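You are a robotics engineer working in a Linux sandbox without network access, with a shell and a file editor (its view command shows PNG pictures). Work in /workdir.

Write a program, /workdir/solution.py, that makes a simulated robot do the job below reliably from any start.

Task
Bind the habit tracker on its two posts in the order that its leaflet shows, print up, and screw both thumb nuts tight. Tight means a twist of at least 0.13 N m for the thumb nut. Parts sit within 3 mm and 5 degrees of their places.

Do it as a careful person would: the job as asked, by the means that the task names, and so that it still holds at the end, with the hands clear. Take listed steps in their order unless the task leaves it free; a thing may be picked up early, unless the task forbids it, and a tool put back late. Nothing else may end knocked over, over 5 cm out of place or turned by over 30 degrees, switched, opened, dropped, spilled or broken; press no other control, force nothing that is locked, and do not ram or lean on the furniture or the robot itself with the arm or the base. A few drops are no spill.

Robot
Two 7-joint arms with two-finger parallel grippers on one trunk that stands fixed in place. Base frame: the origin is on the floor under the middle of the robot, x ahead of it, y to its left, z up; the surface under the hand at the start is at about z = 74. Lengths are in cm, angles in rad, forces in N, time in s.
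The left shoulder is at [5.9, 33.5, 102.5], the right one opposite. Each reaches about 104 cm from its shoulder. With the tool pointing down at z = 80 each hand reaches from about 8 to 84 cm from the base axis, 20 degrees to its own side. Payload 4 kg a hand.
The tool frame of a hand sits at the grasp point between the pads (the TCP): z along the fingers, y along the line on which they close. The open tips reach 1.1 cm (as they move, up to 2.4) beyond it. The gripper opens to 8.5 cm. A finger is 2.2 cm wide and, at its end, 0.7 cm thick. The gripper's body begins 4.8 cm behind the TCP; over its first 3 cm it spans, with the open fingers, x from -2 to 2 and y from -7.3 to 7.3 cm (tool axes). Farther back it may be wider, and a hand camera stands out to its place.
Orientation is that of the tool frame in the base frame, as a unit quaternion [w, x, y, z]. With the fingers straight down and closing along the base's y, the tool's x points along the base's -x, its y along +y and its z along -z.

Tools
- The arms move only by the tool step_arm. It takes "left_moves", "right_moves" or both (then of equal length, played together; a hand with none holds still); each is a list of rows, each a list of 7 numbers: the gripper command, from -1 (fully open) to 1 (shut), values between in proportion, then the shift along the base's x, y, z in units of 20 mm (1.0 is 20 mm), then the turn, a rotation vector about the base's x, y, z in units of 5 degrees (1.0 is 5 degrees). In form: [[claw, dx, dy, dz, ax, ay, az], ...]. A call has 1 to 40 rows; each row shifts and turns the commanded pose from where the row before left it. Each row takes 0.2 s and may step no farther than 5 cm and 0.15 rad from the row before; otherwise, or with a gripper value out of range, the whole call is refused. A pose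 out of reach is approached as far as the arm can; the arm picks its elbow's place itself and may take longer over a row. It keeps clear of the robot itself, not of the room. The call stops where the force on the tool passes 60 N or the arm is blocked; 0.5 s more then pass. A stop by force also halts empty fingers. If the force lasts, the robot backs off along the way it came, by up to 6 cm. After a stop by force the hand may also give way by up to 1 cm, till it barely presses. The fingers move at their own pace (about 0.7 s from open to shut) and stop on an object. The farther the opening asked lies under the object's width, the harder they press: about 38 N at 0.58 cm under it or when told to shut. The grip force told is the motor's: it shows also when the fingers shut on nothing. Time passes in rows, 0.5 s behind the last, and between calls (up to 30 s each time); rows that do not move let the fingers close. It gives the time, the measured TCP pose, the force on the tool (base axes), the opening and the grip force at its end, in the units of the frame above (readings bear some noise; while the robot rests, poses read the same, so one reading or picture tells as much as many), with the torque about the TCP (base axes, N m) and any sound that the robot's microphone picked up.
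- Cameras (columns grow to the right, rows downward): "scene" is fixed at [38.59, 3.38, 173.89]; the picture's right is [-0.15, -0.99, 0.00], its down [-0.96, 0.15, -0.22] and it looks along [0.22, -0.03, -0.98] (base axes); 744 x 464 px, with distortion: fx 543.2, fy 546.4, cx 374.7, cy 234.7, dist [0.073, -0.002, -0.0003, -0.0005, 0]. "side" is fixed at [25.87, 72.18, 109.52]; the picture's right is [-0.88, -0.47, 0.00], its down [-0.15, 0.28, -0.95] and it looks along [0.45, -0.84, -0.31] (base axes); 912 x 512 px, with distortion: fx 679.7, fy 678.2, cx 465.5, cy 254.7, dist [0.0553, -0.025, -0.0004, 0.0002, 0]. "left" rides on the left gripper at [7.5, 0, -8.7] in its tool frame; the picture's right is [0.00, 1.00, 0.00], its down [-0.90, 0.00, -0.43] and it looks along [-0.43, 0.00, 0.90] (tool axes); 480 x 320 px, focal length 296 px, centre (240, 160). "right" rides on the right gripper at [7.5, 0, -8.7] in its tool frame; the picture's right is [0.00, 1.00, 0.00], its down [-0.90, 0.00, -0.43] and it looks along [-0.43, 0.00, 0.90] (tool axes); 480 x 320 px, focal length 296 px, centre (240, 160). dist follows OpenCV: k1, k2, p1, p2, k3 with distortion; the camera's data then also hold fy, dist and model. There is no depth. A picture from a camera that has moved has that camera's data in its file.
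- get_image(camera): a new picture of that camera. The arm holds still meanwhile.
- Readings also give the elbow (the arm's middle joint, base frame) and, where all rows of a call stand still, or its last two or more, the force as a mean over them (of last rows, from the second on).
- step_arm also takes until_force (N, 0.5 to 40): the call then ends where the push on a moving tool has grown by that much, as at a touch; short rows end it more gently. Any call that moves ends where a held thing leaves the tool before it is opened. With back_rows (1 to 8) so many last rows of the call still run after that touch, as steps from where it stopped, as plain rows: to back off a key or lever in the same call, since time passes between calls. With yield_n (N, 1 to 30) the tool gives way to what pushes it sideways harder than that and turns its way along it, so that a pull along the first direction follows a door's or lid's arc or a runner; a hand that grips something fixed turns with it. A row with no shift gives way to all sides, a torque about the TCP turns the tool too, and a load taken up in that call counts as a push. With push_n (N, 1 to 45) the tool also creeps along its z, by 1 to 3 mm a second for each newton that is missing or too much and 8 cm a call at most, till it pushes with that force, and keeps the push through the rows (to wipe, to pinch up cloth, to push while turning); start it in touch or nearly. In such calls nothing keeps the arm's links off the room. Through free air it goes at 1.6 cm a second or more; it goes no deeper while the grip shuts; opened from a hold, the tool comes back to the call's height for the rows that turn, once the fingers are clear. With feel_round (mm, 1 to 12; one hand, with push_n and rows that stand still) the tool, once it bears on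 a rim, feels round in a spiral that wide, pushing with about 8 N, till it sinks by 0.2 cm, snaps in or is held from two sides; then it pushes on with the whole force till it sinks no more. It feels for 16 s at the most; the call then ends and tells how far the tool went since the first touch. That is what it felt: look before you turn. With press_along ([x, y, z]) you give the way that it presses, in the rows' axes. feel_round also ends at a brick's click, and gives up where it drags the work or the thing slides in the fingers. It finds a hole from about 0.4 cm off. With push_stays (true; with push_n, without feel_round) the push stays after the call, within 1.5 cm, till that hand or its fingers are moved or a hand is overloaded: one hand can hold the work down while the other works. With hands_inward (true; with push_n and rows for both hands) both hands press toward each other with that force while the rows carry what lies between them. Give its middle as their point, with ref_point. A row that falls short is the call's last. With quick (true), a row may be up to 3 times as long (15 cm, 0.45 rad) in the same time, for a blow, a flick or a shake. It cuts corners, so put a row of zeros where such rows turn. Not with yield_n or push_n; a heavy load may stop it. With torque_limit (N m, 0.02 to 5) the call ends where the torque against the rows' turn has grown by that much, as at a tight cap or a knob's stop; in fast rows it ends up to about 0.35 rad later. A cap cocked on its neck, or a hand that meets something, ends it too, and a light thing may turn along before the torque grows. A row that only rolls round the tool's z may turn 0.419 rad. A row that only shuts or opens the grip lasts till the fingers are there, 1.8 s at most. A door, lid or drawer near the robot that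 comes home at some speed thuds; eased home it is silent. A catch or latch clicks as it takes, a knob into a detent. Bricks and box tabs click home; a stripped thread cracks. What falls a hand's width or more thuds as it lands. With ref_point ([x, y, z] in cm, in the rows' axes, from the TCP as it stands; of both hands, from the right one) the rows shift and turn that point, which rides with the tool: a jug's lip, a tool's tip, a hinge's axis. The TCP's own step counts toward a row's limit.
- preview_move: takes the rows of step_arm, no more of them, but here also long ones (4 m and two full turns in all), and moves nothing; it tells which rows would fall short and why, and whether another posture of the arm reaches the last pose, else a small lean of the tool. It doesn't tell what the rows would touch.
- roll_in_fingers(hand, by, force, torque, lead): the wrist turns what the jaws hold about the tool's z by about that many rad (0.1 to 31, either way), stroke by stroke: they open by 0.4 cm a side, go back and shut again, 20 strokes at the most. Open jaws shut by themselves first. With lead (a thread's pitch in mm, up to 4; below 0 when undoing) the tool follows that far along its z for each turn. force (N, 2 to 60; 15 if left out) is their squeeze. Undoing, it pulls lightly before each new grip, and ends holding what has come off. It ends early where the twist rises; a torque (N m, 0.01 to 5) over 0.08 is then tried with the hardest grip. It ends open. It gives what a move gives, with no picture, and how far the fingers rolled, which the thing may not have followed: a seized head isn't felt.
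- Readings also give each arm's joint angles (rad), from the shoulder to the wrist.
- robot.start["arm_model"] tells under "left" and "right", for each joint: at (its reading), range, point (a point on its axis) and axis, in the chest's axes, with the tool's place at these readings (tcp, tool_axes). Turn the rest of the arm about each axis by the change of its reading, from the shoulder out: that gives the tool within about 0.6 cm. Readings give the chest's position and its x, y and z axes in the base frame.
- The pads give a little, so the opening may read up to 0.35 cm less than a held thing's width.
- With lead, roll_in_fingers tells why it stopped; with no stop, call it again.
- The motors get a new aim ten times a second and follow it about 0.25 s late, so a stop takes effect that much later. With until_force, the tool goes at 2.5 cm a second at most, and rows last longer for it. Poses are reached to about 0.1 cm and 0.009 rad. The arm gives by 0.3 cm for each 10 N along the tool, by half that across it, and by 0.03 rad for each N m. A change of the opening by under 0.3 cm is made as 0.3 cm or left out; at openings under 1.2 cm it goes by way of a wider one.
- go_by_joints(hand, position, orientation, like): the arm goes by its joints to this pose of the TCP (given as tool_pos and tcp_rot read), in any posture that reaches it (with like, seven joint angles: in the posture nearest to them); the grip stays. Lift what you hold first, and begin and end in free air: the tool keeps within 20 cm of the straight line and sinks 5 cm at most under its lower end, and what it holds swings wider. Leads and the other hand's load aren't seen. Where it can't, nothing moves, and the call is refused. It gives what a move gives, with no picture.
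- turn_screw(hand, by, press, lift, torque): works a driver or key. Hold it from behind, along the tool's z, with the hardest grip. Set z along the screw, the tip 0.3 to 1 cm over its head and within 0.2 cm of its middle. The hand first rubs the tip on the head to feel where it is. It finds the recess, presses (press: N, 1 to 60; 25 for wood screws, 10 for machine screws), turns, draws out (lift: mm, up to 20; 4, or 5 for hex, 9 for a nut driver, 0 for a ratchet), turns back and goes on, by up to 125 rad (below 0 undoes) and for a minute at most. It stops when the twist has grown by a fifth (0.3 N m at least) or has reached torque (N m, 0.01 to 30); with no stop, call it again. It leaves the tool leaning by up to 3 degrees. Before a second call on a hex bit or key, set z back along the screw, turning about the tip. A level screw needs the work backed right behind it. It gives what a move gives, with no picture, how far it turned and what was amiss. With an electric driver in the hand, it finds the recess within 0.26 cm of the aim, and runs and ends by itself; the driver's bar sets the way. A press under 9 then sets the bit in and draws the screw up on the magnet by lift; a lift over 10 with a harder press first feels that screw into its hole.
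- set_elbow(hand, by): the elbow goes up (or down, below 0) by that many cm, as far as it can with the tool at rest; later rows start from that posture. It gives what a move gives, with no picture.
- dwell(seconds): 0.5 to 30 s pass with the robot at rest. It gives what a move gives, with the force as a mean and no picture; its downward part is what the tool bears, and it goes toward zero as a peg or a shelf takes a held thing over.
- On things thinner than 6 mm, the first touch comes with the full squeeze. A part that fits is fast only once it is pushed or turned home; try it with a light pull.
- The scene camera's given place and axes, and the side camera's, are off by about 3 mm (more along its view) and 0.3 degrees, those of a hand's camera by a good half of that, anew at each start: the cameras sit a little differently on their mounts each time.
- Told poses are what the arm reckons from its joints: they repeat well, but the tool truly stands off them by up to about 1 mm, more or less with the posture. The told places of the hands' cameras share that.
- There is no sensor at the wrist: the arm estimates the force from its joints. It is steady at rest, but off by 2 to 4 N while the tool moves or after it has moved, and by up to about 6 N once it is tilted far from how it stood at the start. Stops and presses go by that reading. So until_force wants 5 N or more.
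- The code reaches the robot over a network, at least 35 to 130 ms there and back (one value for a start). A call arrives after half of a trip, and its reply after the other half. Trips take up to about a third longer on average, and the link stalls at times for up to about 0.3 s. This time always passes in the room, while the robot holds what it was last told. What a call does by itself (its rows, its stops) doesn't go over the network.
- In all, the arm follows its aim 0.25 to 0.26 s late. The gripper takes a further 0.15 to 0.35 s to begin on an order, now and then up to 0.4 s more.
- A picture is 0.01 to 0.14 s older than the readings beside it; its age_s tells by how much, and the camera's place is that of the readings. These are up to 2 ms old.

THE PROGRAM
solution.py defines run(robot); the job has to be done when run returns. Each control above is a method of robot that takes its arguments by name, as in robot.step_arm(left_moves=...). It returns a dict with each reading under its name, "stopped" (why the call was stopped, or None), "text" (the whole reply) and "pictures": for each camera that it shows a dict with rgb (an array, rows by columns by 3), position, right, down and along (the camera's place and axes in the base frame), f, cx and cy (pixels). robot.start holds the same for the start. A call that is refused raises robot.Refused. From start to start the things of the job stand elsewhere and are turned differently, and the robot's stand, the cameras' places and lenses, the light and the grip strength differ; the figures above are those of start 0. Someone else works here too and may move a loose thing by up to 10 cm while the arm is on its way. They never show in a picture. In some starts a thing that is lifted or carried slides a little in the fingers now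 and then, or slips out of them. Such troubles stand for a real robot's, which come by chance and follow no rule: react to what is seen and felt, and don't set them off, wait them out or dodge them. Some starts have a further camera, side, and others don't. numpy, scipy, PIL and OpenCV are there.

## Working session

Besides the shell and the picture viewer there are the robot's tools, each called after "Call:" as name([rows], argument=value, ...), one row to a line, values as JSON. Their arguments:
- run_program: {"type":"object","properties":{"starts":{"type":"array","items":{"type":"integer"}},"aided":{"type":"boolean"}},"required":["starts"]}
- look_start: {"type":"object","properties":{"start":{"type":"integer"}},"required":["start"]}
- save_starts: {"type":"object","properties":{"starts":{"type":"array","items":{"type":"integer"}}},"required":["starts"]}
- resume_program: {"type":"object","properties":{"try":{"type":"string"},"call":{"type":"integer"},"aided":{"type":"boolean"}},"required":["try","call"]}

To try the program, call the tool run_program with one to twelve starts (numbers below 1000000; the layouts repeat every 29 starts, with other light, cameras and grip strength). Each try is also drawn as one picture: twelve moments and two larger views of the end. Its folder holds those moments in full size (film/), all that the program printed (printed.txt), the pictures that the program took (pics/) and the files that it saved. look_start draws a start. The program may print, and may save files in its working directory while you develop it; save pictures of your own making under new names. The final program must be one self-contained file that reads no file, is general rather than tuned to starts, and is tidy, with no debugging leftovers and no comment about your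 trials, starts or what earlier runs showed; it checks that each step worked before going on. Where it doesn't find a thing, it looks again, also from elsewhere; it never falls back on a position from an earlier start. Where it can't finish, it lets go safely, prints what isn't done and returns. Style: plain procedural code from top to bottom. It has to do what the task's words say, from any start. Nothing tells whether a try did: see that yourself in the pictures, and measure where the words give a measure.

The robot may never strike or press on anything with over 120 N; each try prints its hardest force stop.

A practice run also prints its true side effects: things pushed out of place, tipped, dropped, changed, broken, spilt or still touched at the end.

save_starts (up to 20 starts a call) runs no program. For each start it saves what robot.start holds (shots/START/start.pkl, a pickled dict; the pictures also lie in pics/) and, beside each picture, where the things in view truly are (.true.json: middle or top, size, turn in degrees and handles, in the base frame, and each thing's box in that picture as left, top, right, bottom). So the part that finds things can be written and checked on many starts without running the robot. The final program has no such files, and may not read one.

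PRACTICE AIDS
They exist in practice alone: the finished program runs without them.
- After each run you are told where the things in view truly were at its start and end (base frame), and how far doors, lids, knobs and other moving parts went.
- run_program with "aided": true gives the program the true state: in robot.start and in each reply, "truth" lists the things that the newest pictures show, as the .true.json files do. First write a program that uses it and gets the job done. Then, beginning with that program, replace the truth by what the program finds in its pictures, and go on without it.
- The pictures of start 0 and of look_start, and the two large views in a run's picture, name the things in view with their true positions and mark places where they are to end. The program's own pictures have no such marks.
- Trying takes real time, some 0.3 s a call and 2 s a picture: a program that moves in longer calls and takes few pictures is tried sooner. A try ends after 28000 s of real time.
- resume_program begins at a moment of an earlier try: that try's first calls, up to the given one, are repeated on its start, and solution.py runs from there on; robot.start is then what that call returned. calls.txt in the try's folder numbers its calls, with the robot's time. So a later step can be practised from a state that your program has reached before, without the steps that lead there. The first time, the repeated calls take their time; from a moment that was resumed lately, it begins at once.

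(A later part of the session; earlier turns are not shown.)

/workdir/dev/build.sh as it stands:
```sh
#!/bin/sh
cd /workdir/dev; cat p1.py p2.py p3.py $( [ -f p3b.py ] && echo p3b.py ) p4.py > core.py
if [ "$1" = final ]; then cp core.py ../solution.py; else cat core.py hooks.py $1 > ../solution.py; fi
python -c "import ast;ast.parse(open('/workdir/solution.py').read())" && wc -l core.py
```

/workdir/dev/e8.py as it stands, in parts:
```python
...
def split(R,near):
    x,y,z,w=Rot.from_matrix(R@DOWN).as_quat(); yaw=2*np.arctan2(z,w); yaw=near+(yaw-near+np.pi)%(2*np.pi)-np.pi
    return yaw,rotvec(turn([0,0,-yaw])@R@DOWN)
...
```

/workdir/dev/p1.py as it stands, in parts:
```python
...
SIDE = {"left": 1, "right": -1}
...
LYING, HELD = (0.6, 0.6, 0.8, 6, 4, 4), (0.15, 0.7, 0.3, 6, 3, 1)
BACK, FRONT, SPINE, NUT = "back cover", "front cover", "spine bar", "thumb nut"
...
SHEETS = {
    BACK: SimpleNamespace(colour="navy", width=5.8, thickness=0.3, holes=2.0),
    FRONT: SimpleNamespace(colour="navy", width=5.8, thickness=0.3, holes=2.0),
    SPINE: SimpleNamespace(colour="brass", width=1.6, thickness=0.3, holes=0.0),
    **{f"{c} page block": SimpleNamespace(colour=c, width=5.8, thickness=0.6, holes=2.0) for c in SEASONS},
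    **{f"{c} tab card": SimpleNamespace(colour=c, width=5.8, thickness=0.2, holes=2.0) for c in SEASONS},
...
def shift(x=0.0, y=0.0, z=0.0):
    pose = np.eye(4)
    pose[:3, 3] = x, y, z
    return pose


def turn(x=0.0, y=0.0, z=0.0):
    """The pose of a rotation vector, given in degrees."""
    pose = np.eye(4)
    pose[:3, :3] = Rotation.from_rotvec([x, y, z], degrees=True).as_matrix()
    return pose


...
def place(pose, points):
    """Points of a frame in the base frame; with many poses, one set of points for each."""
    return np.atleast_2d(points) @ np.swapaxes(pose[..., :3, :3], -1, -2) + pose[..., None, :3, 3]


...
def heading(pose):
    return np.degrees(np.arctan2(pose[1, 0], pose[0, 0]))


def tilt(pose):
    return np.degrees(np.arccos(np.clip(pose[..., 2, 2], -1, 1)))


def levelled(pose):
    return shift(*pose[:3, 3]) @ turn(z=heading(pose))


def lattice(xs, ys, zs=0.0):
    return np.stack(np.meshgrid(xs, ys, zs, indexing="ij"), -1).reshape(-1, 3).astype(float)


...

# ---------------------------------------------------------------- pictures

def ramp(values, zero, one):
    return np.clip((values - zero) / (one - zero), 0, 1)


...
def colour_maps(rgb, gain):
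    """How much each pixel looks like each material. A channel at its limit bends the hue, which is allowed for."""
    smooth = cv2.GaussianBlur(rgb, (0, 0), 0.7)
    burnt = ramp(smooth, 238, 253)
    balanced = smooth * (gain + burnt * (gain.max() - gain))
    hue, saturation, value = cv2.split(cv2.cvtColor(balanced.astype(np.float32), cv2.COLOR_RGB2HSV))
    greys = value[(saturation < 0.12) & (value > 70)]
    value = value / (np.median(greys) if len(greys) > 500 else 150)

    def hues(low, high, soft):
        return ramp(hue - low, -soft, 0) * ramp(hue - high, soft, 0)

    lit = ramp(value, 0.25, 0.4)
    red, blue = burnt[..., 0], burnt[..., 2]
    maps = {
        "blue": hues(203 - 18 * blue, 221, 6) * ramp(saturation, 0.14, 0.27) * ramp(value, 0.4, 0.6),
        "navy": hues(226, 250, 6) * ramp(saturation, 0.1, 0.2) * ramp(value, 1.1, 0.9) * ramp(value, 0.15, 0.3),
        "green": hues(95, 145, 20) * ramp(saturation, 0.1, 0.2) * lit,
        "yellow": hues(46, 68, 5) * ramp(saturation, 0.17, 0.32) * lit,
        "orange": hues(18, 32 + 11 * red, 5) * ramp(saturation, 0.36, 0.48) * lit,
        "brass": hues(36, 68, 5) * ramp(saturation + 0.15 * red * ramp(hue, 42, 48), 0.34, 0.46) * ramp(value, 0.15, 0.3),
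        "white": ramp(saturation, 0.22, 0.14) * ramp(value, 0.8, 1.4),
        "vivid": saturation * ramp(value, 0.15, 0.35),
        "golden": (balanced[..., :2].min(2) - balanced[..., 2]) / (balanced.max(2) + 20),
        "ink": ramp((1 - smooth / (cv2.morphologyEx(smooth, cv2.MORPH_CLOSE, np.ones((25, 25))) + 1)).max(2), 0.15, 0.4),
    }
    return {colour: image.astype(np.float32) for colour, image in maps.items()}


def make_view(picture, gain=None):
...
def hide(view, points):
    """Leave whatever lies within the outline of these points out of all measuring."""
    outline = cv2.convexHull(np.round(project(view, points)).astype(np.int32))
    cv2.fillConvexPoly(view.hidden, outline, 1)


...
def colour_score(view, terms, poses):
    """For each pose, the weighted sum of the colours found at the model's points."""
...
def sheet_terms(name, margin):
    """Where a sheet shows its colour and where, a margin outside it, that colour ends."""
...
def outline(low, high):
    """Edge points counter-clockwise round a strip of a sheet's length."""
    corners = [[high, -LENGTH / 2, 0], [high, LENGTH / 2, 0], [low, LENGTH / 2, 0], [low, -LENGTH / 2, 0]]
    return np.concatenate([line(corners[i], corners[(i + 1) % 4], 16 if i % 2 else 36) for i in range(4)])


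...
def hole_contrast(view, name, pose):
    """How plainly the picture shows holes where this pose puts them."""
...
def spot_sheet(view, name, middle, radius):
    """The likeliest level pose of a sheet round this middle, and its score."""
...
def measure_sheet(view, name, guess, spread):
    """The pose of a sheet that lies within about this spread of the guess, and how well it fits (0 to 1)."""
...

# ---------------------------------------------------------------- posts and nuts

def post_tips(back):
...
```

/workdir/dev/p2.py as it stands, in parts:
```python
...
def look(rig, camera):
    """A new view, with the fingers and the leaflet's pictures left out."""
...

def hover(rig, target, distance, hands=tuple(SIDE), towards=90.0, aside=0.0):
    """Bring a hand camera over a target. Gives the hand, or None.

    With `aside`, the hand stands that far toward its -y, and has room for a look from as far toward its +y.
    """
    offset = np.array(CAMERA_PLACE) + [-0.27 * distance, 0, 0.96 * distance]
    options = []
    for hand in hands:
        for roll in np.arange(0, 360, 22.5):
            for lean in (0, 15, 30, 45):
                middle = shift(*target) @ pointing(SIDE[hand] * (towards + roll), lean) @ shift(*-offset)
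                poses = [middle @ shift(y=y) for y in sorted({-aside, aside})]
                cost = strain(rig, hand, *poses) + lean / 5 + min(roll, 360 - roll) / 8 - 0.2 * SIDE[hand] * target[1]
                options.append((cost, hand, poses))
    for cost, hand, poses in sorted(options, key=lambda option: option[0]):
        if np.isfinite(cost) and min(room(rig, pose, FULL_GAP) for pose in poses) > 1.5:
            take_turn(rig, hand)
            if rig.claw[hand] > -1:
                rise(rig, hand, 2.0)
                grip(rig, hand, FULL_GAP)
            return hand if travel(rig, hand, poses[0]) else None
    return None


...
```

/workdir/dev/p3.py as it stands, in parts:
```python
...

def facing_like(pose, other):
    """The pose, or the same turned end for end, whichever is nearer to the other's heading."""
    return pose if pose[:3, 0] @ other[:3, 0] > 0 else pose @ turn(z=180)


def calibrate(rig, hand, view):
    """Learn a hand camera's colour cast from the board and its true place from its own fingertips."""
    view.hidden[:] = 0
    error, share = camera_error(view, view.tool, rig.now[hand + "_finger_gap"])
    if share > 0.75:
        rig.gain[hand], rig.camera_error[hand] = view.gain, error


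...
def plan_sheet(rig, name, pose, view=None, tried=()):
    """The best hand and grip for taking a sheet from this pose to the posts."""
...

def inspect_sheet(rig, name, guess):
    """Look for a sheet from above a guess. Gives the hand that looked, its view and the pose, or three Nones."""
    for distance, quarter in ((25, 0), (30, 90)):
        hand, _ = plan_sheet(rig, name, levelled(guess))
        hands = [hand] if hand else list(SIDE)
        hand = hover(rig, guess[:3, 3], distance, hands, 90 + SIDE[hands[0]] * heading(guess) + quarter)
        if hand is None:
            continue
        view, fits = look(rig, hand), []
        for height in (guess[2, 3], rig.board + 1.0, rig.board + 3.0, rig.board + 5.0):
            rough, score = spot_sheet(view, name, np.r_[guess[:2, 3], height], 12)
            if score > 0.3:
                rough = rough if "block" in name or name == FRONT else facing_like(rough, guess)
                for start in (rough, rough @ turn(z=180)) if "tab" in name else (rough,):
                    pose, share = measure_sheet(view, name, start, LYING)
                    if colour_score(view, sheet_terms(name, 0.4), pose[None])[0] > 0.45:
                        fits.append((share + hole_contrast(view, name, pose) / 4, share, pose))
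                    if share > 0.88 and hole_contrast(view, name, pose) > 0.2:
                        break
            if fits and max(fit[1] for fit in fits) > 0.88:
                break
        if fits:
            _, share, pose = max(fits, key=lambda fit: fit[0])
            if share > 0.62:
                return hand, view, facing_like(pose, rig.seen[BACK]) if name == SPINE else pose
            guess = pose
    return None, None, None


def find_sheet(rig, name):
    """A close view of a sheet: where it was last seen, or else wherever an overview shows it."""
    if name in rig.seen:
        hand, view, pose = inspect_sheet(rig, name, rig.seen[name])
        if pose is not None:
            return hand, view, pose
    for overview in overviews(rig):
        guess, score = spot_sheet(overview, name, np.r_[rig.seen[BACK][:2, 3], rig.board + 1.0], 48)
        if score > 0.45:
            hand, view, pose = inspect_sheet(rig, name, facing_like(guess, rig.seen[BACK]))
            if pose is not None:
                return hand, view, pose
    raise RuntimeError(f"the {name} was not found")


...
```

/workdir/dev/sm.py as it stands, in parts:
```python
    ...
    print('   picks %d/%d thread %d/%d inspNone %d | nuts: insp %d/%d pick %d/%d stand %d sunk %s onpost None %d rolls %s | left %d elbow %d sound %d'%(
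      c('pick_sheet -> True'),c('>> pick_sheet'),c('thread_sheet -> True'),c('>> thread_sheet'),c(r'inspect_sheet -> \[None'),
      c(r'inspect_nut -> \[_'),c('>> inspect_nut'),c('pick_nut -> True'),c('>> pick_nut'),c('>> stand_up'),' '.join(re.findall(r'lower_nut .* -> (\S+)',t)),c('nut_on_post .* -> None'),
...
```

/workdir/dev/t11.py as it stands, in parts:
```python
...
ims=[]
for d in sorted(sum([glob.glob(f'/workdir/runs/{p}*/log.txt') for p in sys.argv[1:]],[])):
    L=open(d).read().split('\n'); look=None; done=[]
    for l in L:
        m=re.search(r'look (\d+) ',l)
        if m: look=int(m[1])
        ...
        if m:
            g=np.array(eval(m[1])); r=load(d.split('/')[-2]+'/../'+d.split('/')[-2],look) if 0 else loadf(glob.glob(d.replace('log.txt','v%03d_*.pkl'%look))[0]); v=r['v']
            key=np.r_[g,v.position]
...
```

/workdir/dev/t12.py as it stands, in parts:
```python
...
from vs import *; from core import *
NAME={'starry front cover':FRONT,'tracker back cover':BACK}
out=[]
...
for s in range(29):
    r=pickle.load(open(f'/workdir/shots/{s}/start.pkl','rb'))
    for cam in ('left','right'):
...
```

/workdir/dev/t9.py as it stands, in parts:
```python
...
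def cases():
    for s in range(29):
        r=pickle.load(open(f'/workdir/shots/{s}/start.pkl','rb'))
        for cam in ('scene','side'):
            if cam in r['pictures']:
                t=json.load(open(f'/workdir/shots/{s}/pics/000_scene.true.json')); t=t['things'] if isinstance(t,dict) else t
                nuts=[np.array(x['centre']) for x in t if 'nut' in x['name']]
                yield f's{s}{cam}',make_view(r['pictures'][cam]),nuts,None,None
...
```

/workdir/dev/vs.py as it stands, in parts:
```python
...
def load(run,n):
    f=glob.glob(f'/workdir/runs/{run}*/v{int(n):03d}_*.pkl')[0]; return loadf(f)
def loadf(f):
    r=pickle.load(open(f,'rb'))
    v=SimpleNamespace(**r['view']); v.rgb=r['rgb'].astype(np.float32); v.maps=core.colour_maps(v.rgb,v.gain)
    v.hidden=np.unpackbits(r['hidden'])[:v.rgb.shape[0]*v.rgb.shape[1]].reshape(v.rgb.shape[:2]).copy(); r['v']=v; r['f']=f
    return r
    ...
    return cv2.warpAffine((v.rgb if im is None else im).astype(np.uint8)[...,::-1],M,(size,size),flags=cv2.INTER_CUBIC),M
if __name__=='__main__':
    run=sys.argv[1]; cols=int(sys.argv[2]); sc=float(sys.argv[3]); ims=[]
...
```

View /workdir/dev/m.png

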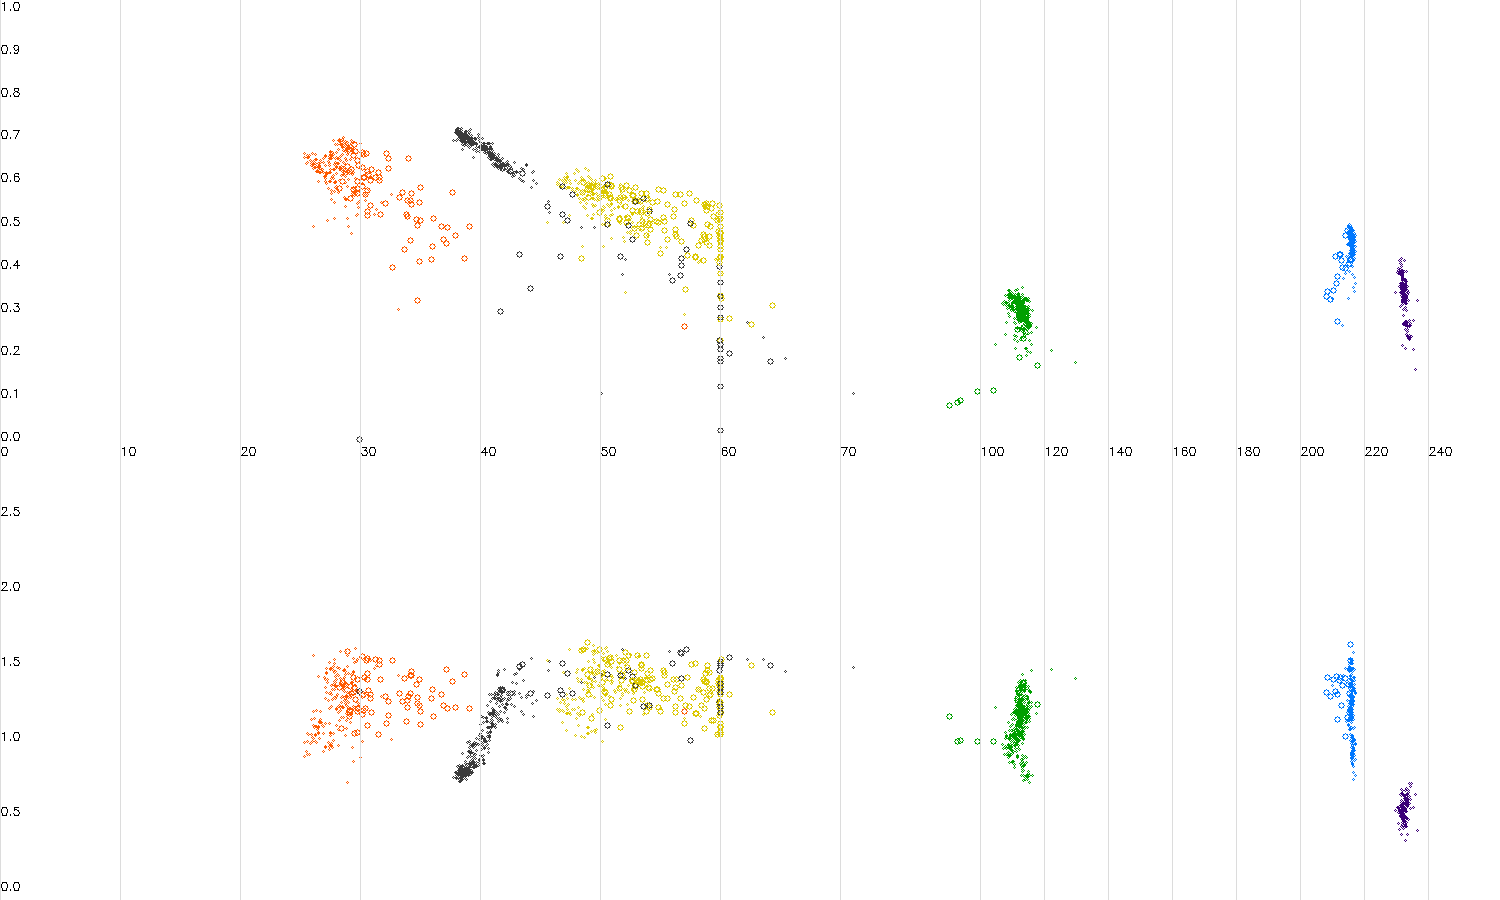

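```bash
cd /workdir/dev && cat > ed.py <<'E'
def sub(s,a,b,new):
    i=s.index(a); j=s.index(b,i); return s[:i]+new+s[j:]
def rep(s,a,b):
    assert s.count(a)==1,(a,s.count(a)); return s.replace(a,b)
E
python - <<'E'
from ed import *
s=open('p1.py').read()
s=rep(s,'''    balanced = smooth * (gain + burnt * (gain.max() - gain))
''','''    balanced = smooth * gain
    balanced += burnt * (balanced.max(2, keepdims=True) - balanced)
''')
s=sub(s,'''    red, blue = burnt''','''        "white":''','''    red, green, blue = cv2.split(burnt)
    maps = {
        "blue": hues(206 - 18 * blue, 221, 6) * ramp(saturation + 0.06 * blue, 0.14, 0.27) * ramp(value, 0.4, 0.6),
        "navy": hues(226, 250, 6) * ramp(saturation, 0.1, 0.2) * ramp(value, 1.1, 0.9) * ramp(value, 0.15, 0.3),
        "green": hues(95, 145, 20) * ramp(saturation + 0.07 * green, 0.1, 0.2) * lit,
        "yellow": hues(46, 68, 5) * ramp(saturation, 0.17, 0.32) * lit,
        "orange": hues(18, 32 + 9 * red, 5) * ramp(saturation + 0.04 * red, 0.36, 0.48) * lit,
        "brass": hues(36, 68, 4) * ramp(saturation + 0.15 * red * ramp(hue, 46, 54), 0.34, 0.46) * ramp(value, 0.15, 0.3),
''')
s=rep(s,'''# ---------------------------------------------------------------- posts and nuts
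''','''def locate_sheet(view, name, guess, heights):
    """The pose of a sheet anywhere near a guess, at about one of these heights, and how well it fits (0 to 1)."""
    fits = [(0.0, 0.0, guess)]
    for height in heights:
        rough, score = spot_sheet(view, name, np.r_[guess[:2, 3], height], 12)
        if score < 0.3:
            continue
        rough = rough if "block" in name or name == FRONT else facing_like(rough, guess)
        for start in (rough, rough @ turn(z=180)) if "tab" in name else (rough,):
            pose, share = measure_sheet(view, name, start, LYING)
            holes = hole_contrast(view, name, pose)
            if colour_score(view, sheet_terms(name, 0.4), pose[None])[0] > 0.45:
                fits.append((share + holes / 4, share, pose))
                if share > 0.88 and holes > 0.2:
                    break
        if max(fit[1] for fit in fits) > 0.88:
            break
    _, share, pose = max(fits, key=lambda fit: fit[0])
    return pose, share


# ---------------------------------------------------------------- posts and nuts
''')
s=rep(s,'''def lattice(''','''def facing_like(pose, other):
    """The pose, or the same turned end for end, whichever is nearer to the other's heading."""
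    return pose if pose[:3, 0] @ other[:3, 0] > 0 else pose @ turn(z=180)


def lattice(''')
open('p1.py','w').write(s)

s=open('p2.py').read()
s=rep(s,"towards=90.0, aside=0.0):","towards=90.0, aside=0.0, leans=(0, 15, 30, 45)):")
s=rep(s,"for lean in (0, 15, 30, 45):","for lean in leans:")
open('p2.py','w').write(s)

s=open('p3.py').read()
s=sub(s,"def facing_like","def calibrate","")
s=sub(s,"def inspect_sheet","def find_sheet",'''def inspect_sheet(rig, name, guess):
    """Look for a sheet near a guess, from above and then, against glare, aslant.

    Gives the hand that looked, its view and the sheet's pose, or three Nones.
    """
    for distance, quarter, leans in ((25, 0, (0, 15, 30, 45)), (30, 90, (0, 15, 30, 45)), (22, 0, (30, 45))):
        hand, _ = plan_sheet(rig, name, levelled(guess))
        hands = [hand] if hand else list(SIDE)
        hand = hover(rig, guess[:3, 3], distance, hands, 90 + SIDE[hands[0]] * heading(guess) + quarter, leans=leans)
        if hand is None:
            continue
        view = look(rig, hand)
        guess, share = locate_sheet(view, name, guess, [guess[2, 3], *rig.board + np.array([1.0, 3.0, 5.0])])
        if share > 0.62:
            return hand, view, facing_like(guess, rig.seen[BACK]) if name == SPINE else guess
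    return None, None, None


''')
open('p3.py','w').write(s)
E
./build.sh; cat > t14.py <<'E'
# regression of vision: survey on the shots' scene views, locate_sheet on saved inspection views
import sys,glob,json,pickle,re
from multiprocessing import Pool
from vs import *; from core import *
NAME={'starry front cover':FRONT,'tracker back cover':BACK}
def survey1(s):
    r=pickle.load(open(f'/workdir/shots/{s}/start.pkl','rb')); view=make_view(r['pictures']['scene'])
    t=json.load(open(f'/workdir/shots/{s}/pics/000_scene.true.json')); t=t['things'] if isinstance(t,dict) else t
    T={NAME.get(x['name'],x['name']):np.array(x['centre']) for x in t}; o=[]
    for name in sorted(SHEETS,key=lambda name:(name==SPINE,name==BACK)):
        pose,score=spot_sheet(view,name,np.array([65.0,0,75.6]),48)
        if score>0.55: hide(view,place(pose,outline(-SHEETS[name].width/2,SHEETS[name].width/2)[:,:3]))
        e=np.linalg.norm((pose[:3,3]-T[name])[:2]) if name in T and pose is not None else -1
        if score>0.55 and e>3: o.append(f'FALSE {name} {score:.2f} {pose[:2,3].round()}')
        elif score<0.55: o.append(f'miss {name} {score:.2f}')
    return s,o
def loc(a):
    f,name,g=a; r=loadf(f); tr={NAME.get(x['name'],x['name']):x for x in r['truth'] or []}
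    p,s=locate_sheet(r['v'],name,shift(*g[:3])@turn(z=g[3]),[g[2],75.8,77.8,79.8])
    x=tr.get(name); e=np.linalg.norm(p[:3,3]-x['centre']-[0,0,SHEETS[name].thickness/2]) if x else -1
    return f.split('runs/')[1],name,round(s,2),round(e,2),round(heading(p)),round(tilt(p))
if __name__=='__main__':
  with Pool() as P:
    if 'survey' in sys.argv:
        for s,o in P.map(survey1,range(29)):
            if o: print(s,o)
    jobs=[]
    for d in sorted(sum([glob.glob(f'/workdir/runs/{p}*/log.txt') for p in sys.argv[1:]],[])):
        cur=None
        for l in open(d):
            m=re.search(r'>> inspect_sheet (.*) \((\S+) (\S+) (\S+) h(\S+)',l)
            if m: cur=m[1],[float(x) for x in m.groups()[1:]]
            if 'inspect_sheet ->' in l: cur=None
            m=re.search(r'look (\d+) ',l)
            if m and cur: jobs.append((glob.glob(d.replace('log.txt','v%03d_*.pkl'%int(m[1])))[0],*cur))
    R=P.map(loc,jobs); print(len(R))
    for x in R:
        if x[2]<0.8 or x[3]>0.6 or abs(x[4])>10 and x[1]!=SPINE: print(*x)
E
nproc; time python t14.py survey 016 018
```

```text
1452 core.py
2
1 ['miss yellow tab card 0.41', 'FALSE spine bar 0.71 [ 90. -21.]']
4 ['miss green page block 0.49', 'miss blue tab card 0.54']
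5 ['miss green page block 0.45', 'FALSE blue tab card 0.57 [84. 45.]', 'miss yellow tab card 0.25']
6 ['FALSE blue tab card 0.56 [88. 44.]']
7 ['miss blue tab card 0.46', 'FALSE spine bar 0.68 [ 85. -25.]']
8 ['FALSE blue tab card 0.56 [84. 39.]']
9 ['miss blue page block 0.48', 'miss green page block 0.48', 'FALSE yellow page block 0.59 [96.  0.]', 'FALSE blue tab card 0.57 [82. 42.]']
10 ['miss green page block 0.48']
14 ['miss blue tab card 0.50']
16 ['FALSE blue tab card 0.56 [88. 39.]', 'FALSE spine bar 0.69 [ 89. -19.]']
18 ['FALSE spine bar 0.66 [ 90. -16.]']
20 ['FALSE yellow page block 0.70 [72. 10.]']
21 ['miss blue tab card 0.52']
22 ['miss yellow tab card 0.43']
24 ['miss blue tab card 0.55', 'miss green tab card 0.54', 'miss yellow tab card 0.46']
25 ['miss green page block 0.51', 'miss blue tab card 0.54']
27 ['miss yellow tab card 0.38']
28 ['miss yellow tab card 0.45']
223
016_start1/v062_right.pkl spine bar 0.0 36.44 -7 0
016_start1/v063_right.pkl spine bar 0.0 36.44 -7 0
016_start16/v066_right.pkl spine bar 0.0 32.5 0 0
016_start16/v067_right.pkl spine bar 0.0 32.5 0 0
018_start16/v056_right.pkl spine bar 0.0 32.53 0 0
018_start16/v057_right.pkl spine bar 0.0 32.53 0 0
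018_start6/v044_left.pkl green page block 0.0 0.93 0 0
018_start6/v045_left.pkl green page block 0.74 0.97 0 15
018_start7/v056_right.pkl spine bar 0.0 38.53 -2 0
018_start7/v057_right.pkl spine bar 0.0 38.53 -2 0
018_start8/v016_right.pkl blue tab card 1.0 0.66 0 1
018_start8/v026_right.pkl orange tab card 1.0 0.65 0 1
018_start8/v036_right.pkl yellow tab card 1.0 0.65 0 2
018_start8/v039_right.pkl yellow tab card 0.94 0.65 0 1
018_start8/v042_right.pkl yellow tab card 0.98 0.64 0 0
018_start8/v045_right.pkl yellow tab card 0.99 0.63 0 1
018_start8/v049_right.pkl yellow tab card 0.97 0.61 0 1
018_start8/v059_right.pkl green tab card 0.98 0.65 0 1
real	1m18.574s
user	2m20.011s
sys	0m1.068s
```

```bash
cd /workdir/dev && awk '/>> tighten 1/,0' ../runs/018_start12/log.txt | cut -c1-215
```

```text
 690.6 c335 >> tighten 1 [70.07, -2.36, 79.81]
 690.6 c335    stations right (69.80 -2.36 83.75 h-0.1 t15.1) -> [(61.80 -2.36 83.75 h-0.1 t15.1) (62.07 -2.36 84.44 h-90.0 t0.0) (70.07 -2.36 84.44 h-90.0 t0.0)]
 696.6 c339    look 81 right (70.05 -2.43 84.43 h-90.2 t0.0) [([69.9, -12.5, 79.5], 0), ([69.9, -2.5, 80.1], 0)]
 696.6 c339    measure_upright_nut [70.07, -2.36, 79.99] 0.90 -> [(70.01 -2.45 79.99 h0.0 t0.0) 0.86]
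 702.0 c341    look 82 right (70.08 -2.41 84.50 h90.0 t0.6) [([69.9, -12.5, 79.5], 0), ([69.9, -2.5, 80.1], 0)]
 702.0 c341    measure_upright_nut [70.07, -2.36, 79.99] 0.90 -> [(70.02 -2.30 79.99 h0.0 t0.0) 0.81]
 702.0 c341    meeting_point [[70.01, -2.45, 79.99] [70.02, -2.3, 79.99]] -> [[70.01, -2.38, 79.85] 0.01]
 702.0 c341    nut_on_post right [70.07, -2.36, 79.99] -> [70.01, -2.38, 79.85]
 703.5 c342    grip right 2.80 -> 2.76
 710.2 c346    grip right 1.40 -> 1.75
 710.2 c347    roll_in_fingers {'hand': 'right', 'by': 31, 'force': 20, 'torque': 0.2, 'lead': 1.0} None 16.581 6 [69.89, -2.32, 81.96] [-0.1, 1.5, -0.2]
 772.7 c348    roll_in_fingers {'hand': 'right', 'by': 31, 'force': 20, 'torque': 0.2, 'lead': 1.0} None 15.708 6 [69.74, -2.26, 81.73] [2.1, 1.3, -1.2]
 843.1 c349    roll_in_fingers {'hand': 'right', 'by': 31, 'force': 20, 'torque': 0.2, 'lead': 1.0} the twist at the wrist rose to the torque asked for 5.533 4 [69.86, -2.25, 81.66] [0.6, -1.4, -2.6]
 885.9 c352    look 83 right (69.95 -2.42 83.67 h-90.0 t0.0) [([69.9, -12.4, 79.5], 0), ([69.9, -2.4, 79.5], 0)]
 885.9 c352    measure_upright_nut [70.01, -2.38, 79.31] 0.90 -> [(70.68 -3.22 79.31 h0.0 t0.0) 0.31]
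 891.3 c354    look 84 right (69.99 -2.32 83.76 h90.0 t0.1) [([69.9, -12.4, 79.5], 0), ([69.9, -2.4, 79.5], 0)]
 891.3 c354    measure_upright_nut [70.01, -2.38, 79.31] 0.90 -> [(70.05 -2.24 79.31 h0.0 t0.0) 0.74]
 891.3 c354    meeting_point [[70.68, -3.22, 79.31] [70.05, -2.24, 79.31]] -> [[70.4, -2.77, 78.4] 0.33]
 891.3 c354    nut_on_post right [70.01, -2.38, 79.31] -> None
 892.2 c355    grip right 2.80 -> 2.69
 892.2 c356    tuck right [0.471, 1.22, 0.127, 0.419, -0.115, 1.508, 1.152] [41.51, -15.59, 116.8] None
 900.2 c360    grip right 1.40 -> 1.75
 900.2 c361    roll_in_fingers {'hand': 'right', 'by': 31, 'force': 20, 'torque': 0.2, 'lead': 1.0} the twist at the wrist rose to the torque asked for 0.681 2 [69.87, -2.37, 81.57] [2.1, -0.6, 0.8]
 918.5 c364    look 85 right (70.00 -2.58 83.62 h-89.8 t0.4) [([69.9, -12.4, 79.5], 0), ([69.9, -2.4, 79.5], 0)]
 918.5 c364    measure_upright_nut [70.01, -2.38, 79.31] 0.90 -> [(70.64 -3.27 79.31 h0.0 t0.0) 0.30]
 923.8 c366    look 86 right (70.01 -2.32 83.90 h90.1 t0.5) [([69.9, -12.4, 79.5], 0), ([69.9, -2.4, 79.5], 0)]
 923.8 c366    measure_upright_nut [70.01, -2.38, 79.31] 0.90 -> [(70.07 -2.25 79.31 h0.0 t0.0) 0.75]
 923.8 c366    meeting_point [[70.64, -3.27, 79.31] [70.07, -2.25, 79.31]] -> [[70.38, -2.79, 78.36] 0.30]
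 923.8 c366    nut_on_post right [70.01, -2.38, 79.31] -> None
 924.8 c367    grip right 2.80 -> 2.81
 931.5 c371    grip right 1.40 -> 1.80
 931.5 c372    roll_in_fingers {'hand': 'right', 'by': 31, 'force': 20, 'torque': 0.2, 'lead': 1.0} the twist at the wrist rose to the torque asked for 5.201 4 [69.99, -2.41, 81.62] [1.4, 0.1, -0.3]
 966.8 c373    stations right (70.11 -2.34 83.91 h-27.8 t0.4) -> [(62.11 -2.34 83.91 h-27.8 t0.4) (62.01 -2.38 83.76 h-90.0 t0.0) (70.01 -2.38 83.76 h-90.0 t0.0)]
 971.5 c377    look 87 right (70.02 -2.40 83.65 h-89.8 t0.6) [([69.9, -12.5, 79.5], 0), ([69.9, -2.5, 79.5], 0)]
 971.5 c377    measure_upright_nut [70.01, -2.38, 79.31] 0.90 -> [(70.63 -3.33 79.31 h0.0 t0.0) 0.32]
 976.8 c379    look 88 right (69.99 -2.34 83.70 h89.9 t0.6) [([69.9, -12.5, 79.5], 0), ([69.9, -2.5, 79.5], 0)]
 976.8 c379    measure_upright_nut [70.01, -2.38, 79.31] 0.90 -> [(70.04 -2.34 79.31 h0.0 t0.0) 0.75]
 976.8 c379    meeting_point [[70.63, -3.33, 79.31] [70.04, -2.34, 79.31]] -> [[70.35, -2.87, 78.39] 0.31]
 976.8 c379    nut_on_post right [70.01, -2.38, 79.31] -> None
 977.7 c380    grip right 2.80 -> 2.81
 984.1 c384    grip right 1.40 -> 1.80
 984.1 c385    roll_in_fingers {'hand': 'right', 'by': 31, 'force': 20, 'torque': 0.16, 'lead': 1.0} the twist at the wrist rose to the torque asked for 0.035 2 [69.94, -2.44, 81.63] [2.6, 0.7, -0.9]
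1001.1 c388    look 89 right (70.00 -2.39 83.70 h-90.1 t0.0) [([69.9, -12.5, 79.5], 0), ([69.9, -2.5, 79.5], 0)]
1001.1 c388    measure_upright_nut [70.01, -2.38, 79.31] 0.90 -> [(70.06 -2.38 79.31 h0.0 t0.0) 0.34]
1006.5 c390    look 90 right (70.06 -2.36 83.69 h90.3 t0.0) [([69.9, -12.5, 79.5], 0), ([69.9, -2.5, 79.5], 0)]
1006.5 c390    measure_upright_nut [70.01, -2.38, 79.31] 0.90 -> [(70.07 -2.30 79.31 h0.0 t0.0) 0.75]
1006.5 c390    meeting_point [[70.06, -2.38, 79.31] [70.07, -2.3, 79.31]] -> [[70.07, -2.34, 79.23] 0.00]
1006.5 c390    nut_on_post right [70.01, -2.38, 79.31] -> [70.07, -2.34, 79.23]
1006.5 c390    tighten -> True
1006.5 c390    fasten_nut -> None
1010.2 c391 elbow [10.31, -31.3, 144.3]
1010.2 c391 end
```

```bash
cd /workdir/dev && python - <<'E'
import pickle,glob
for n in (81,83,85,87,89):
    r=pickle.load(open(glob.glob(f'/workdir/runs/018_start12/v{n:03d}*')[0],'rb')); print(n,[x for x in r['truth'] if 'nut' in x['name']][-1], [x['yaw'] for x in r['truth'] if 'nut' in x['name']])
E
sed -n '347,349p;361p;372p' ../runs/018_start12/calls.txt | cut -c1-400; python vs.py 018_start12 4 1 81:70,-2.4,80.6,55 82:70,-2.4,80.6,55 83:70,-2.4,80,55 84:70,-2.4,80,55
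```

```text
81 {'name': 'thumb nut', 'centre': [69.9, -2.5, 80.1], 'size': [1.8, 1.8, 1.2], 'yaw': -17.0, 'tilt': 0, 'foot_top_z': [79.5, 80.7]} [-55.0, -17.0]
83 {'name': 'thumb nut', 'centre': [69.9, -2.4, 79.5], 'size': [1.8, 1.8, 1.2], 'yaw': -23.0, 'tilt': 0, 'foot_top_z': [78.9, 80.1]} [-55.0, -23.0]
85 {'name': 'thumb nut', 'centre': [69.9, -2.4, 79.5], 'size': [1.8, 1.8, 1.2], 'yaw': -23.0, 'tilt': 0, 'foot_top_z': [78.9, 80.1]} [-55.0, -23.0]
87 {'name': 'thumb nut', 'centre': [69.9, -2.5, 79.5], 'size': [1.8, 1.8, 1.2], 'yaw': -24.0, 'tilt': 0, 'foot_top_z': [78.9, 80.1]} [-55.0, -24.0]
89 {'name': 'thumb nut', 'centre': [69.9, -2.5, 79.5], 'size': [1.8, 1.8, 1.2], 'yaw': -24.0, 'tilt': 0, 'foot_top_z': [78.9, 80.1]} [-55.0, -24.0]
347 772.7 s roll_in_fingers
348 843.1 s roll_in_fingers
349 883.6 s roll_in_fingers
361 913.3 s roll_in_fingers
372 965.8 s roll_in_fingers
```

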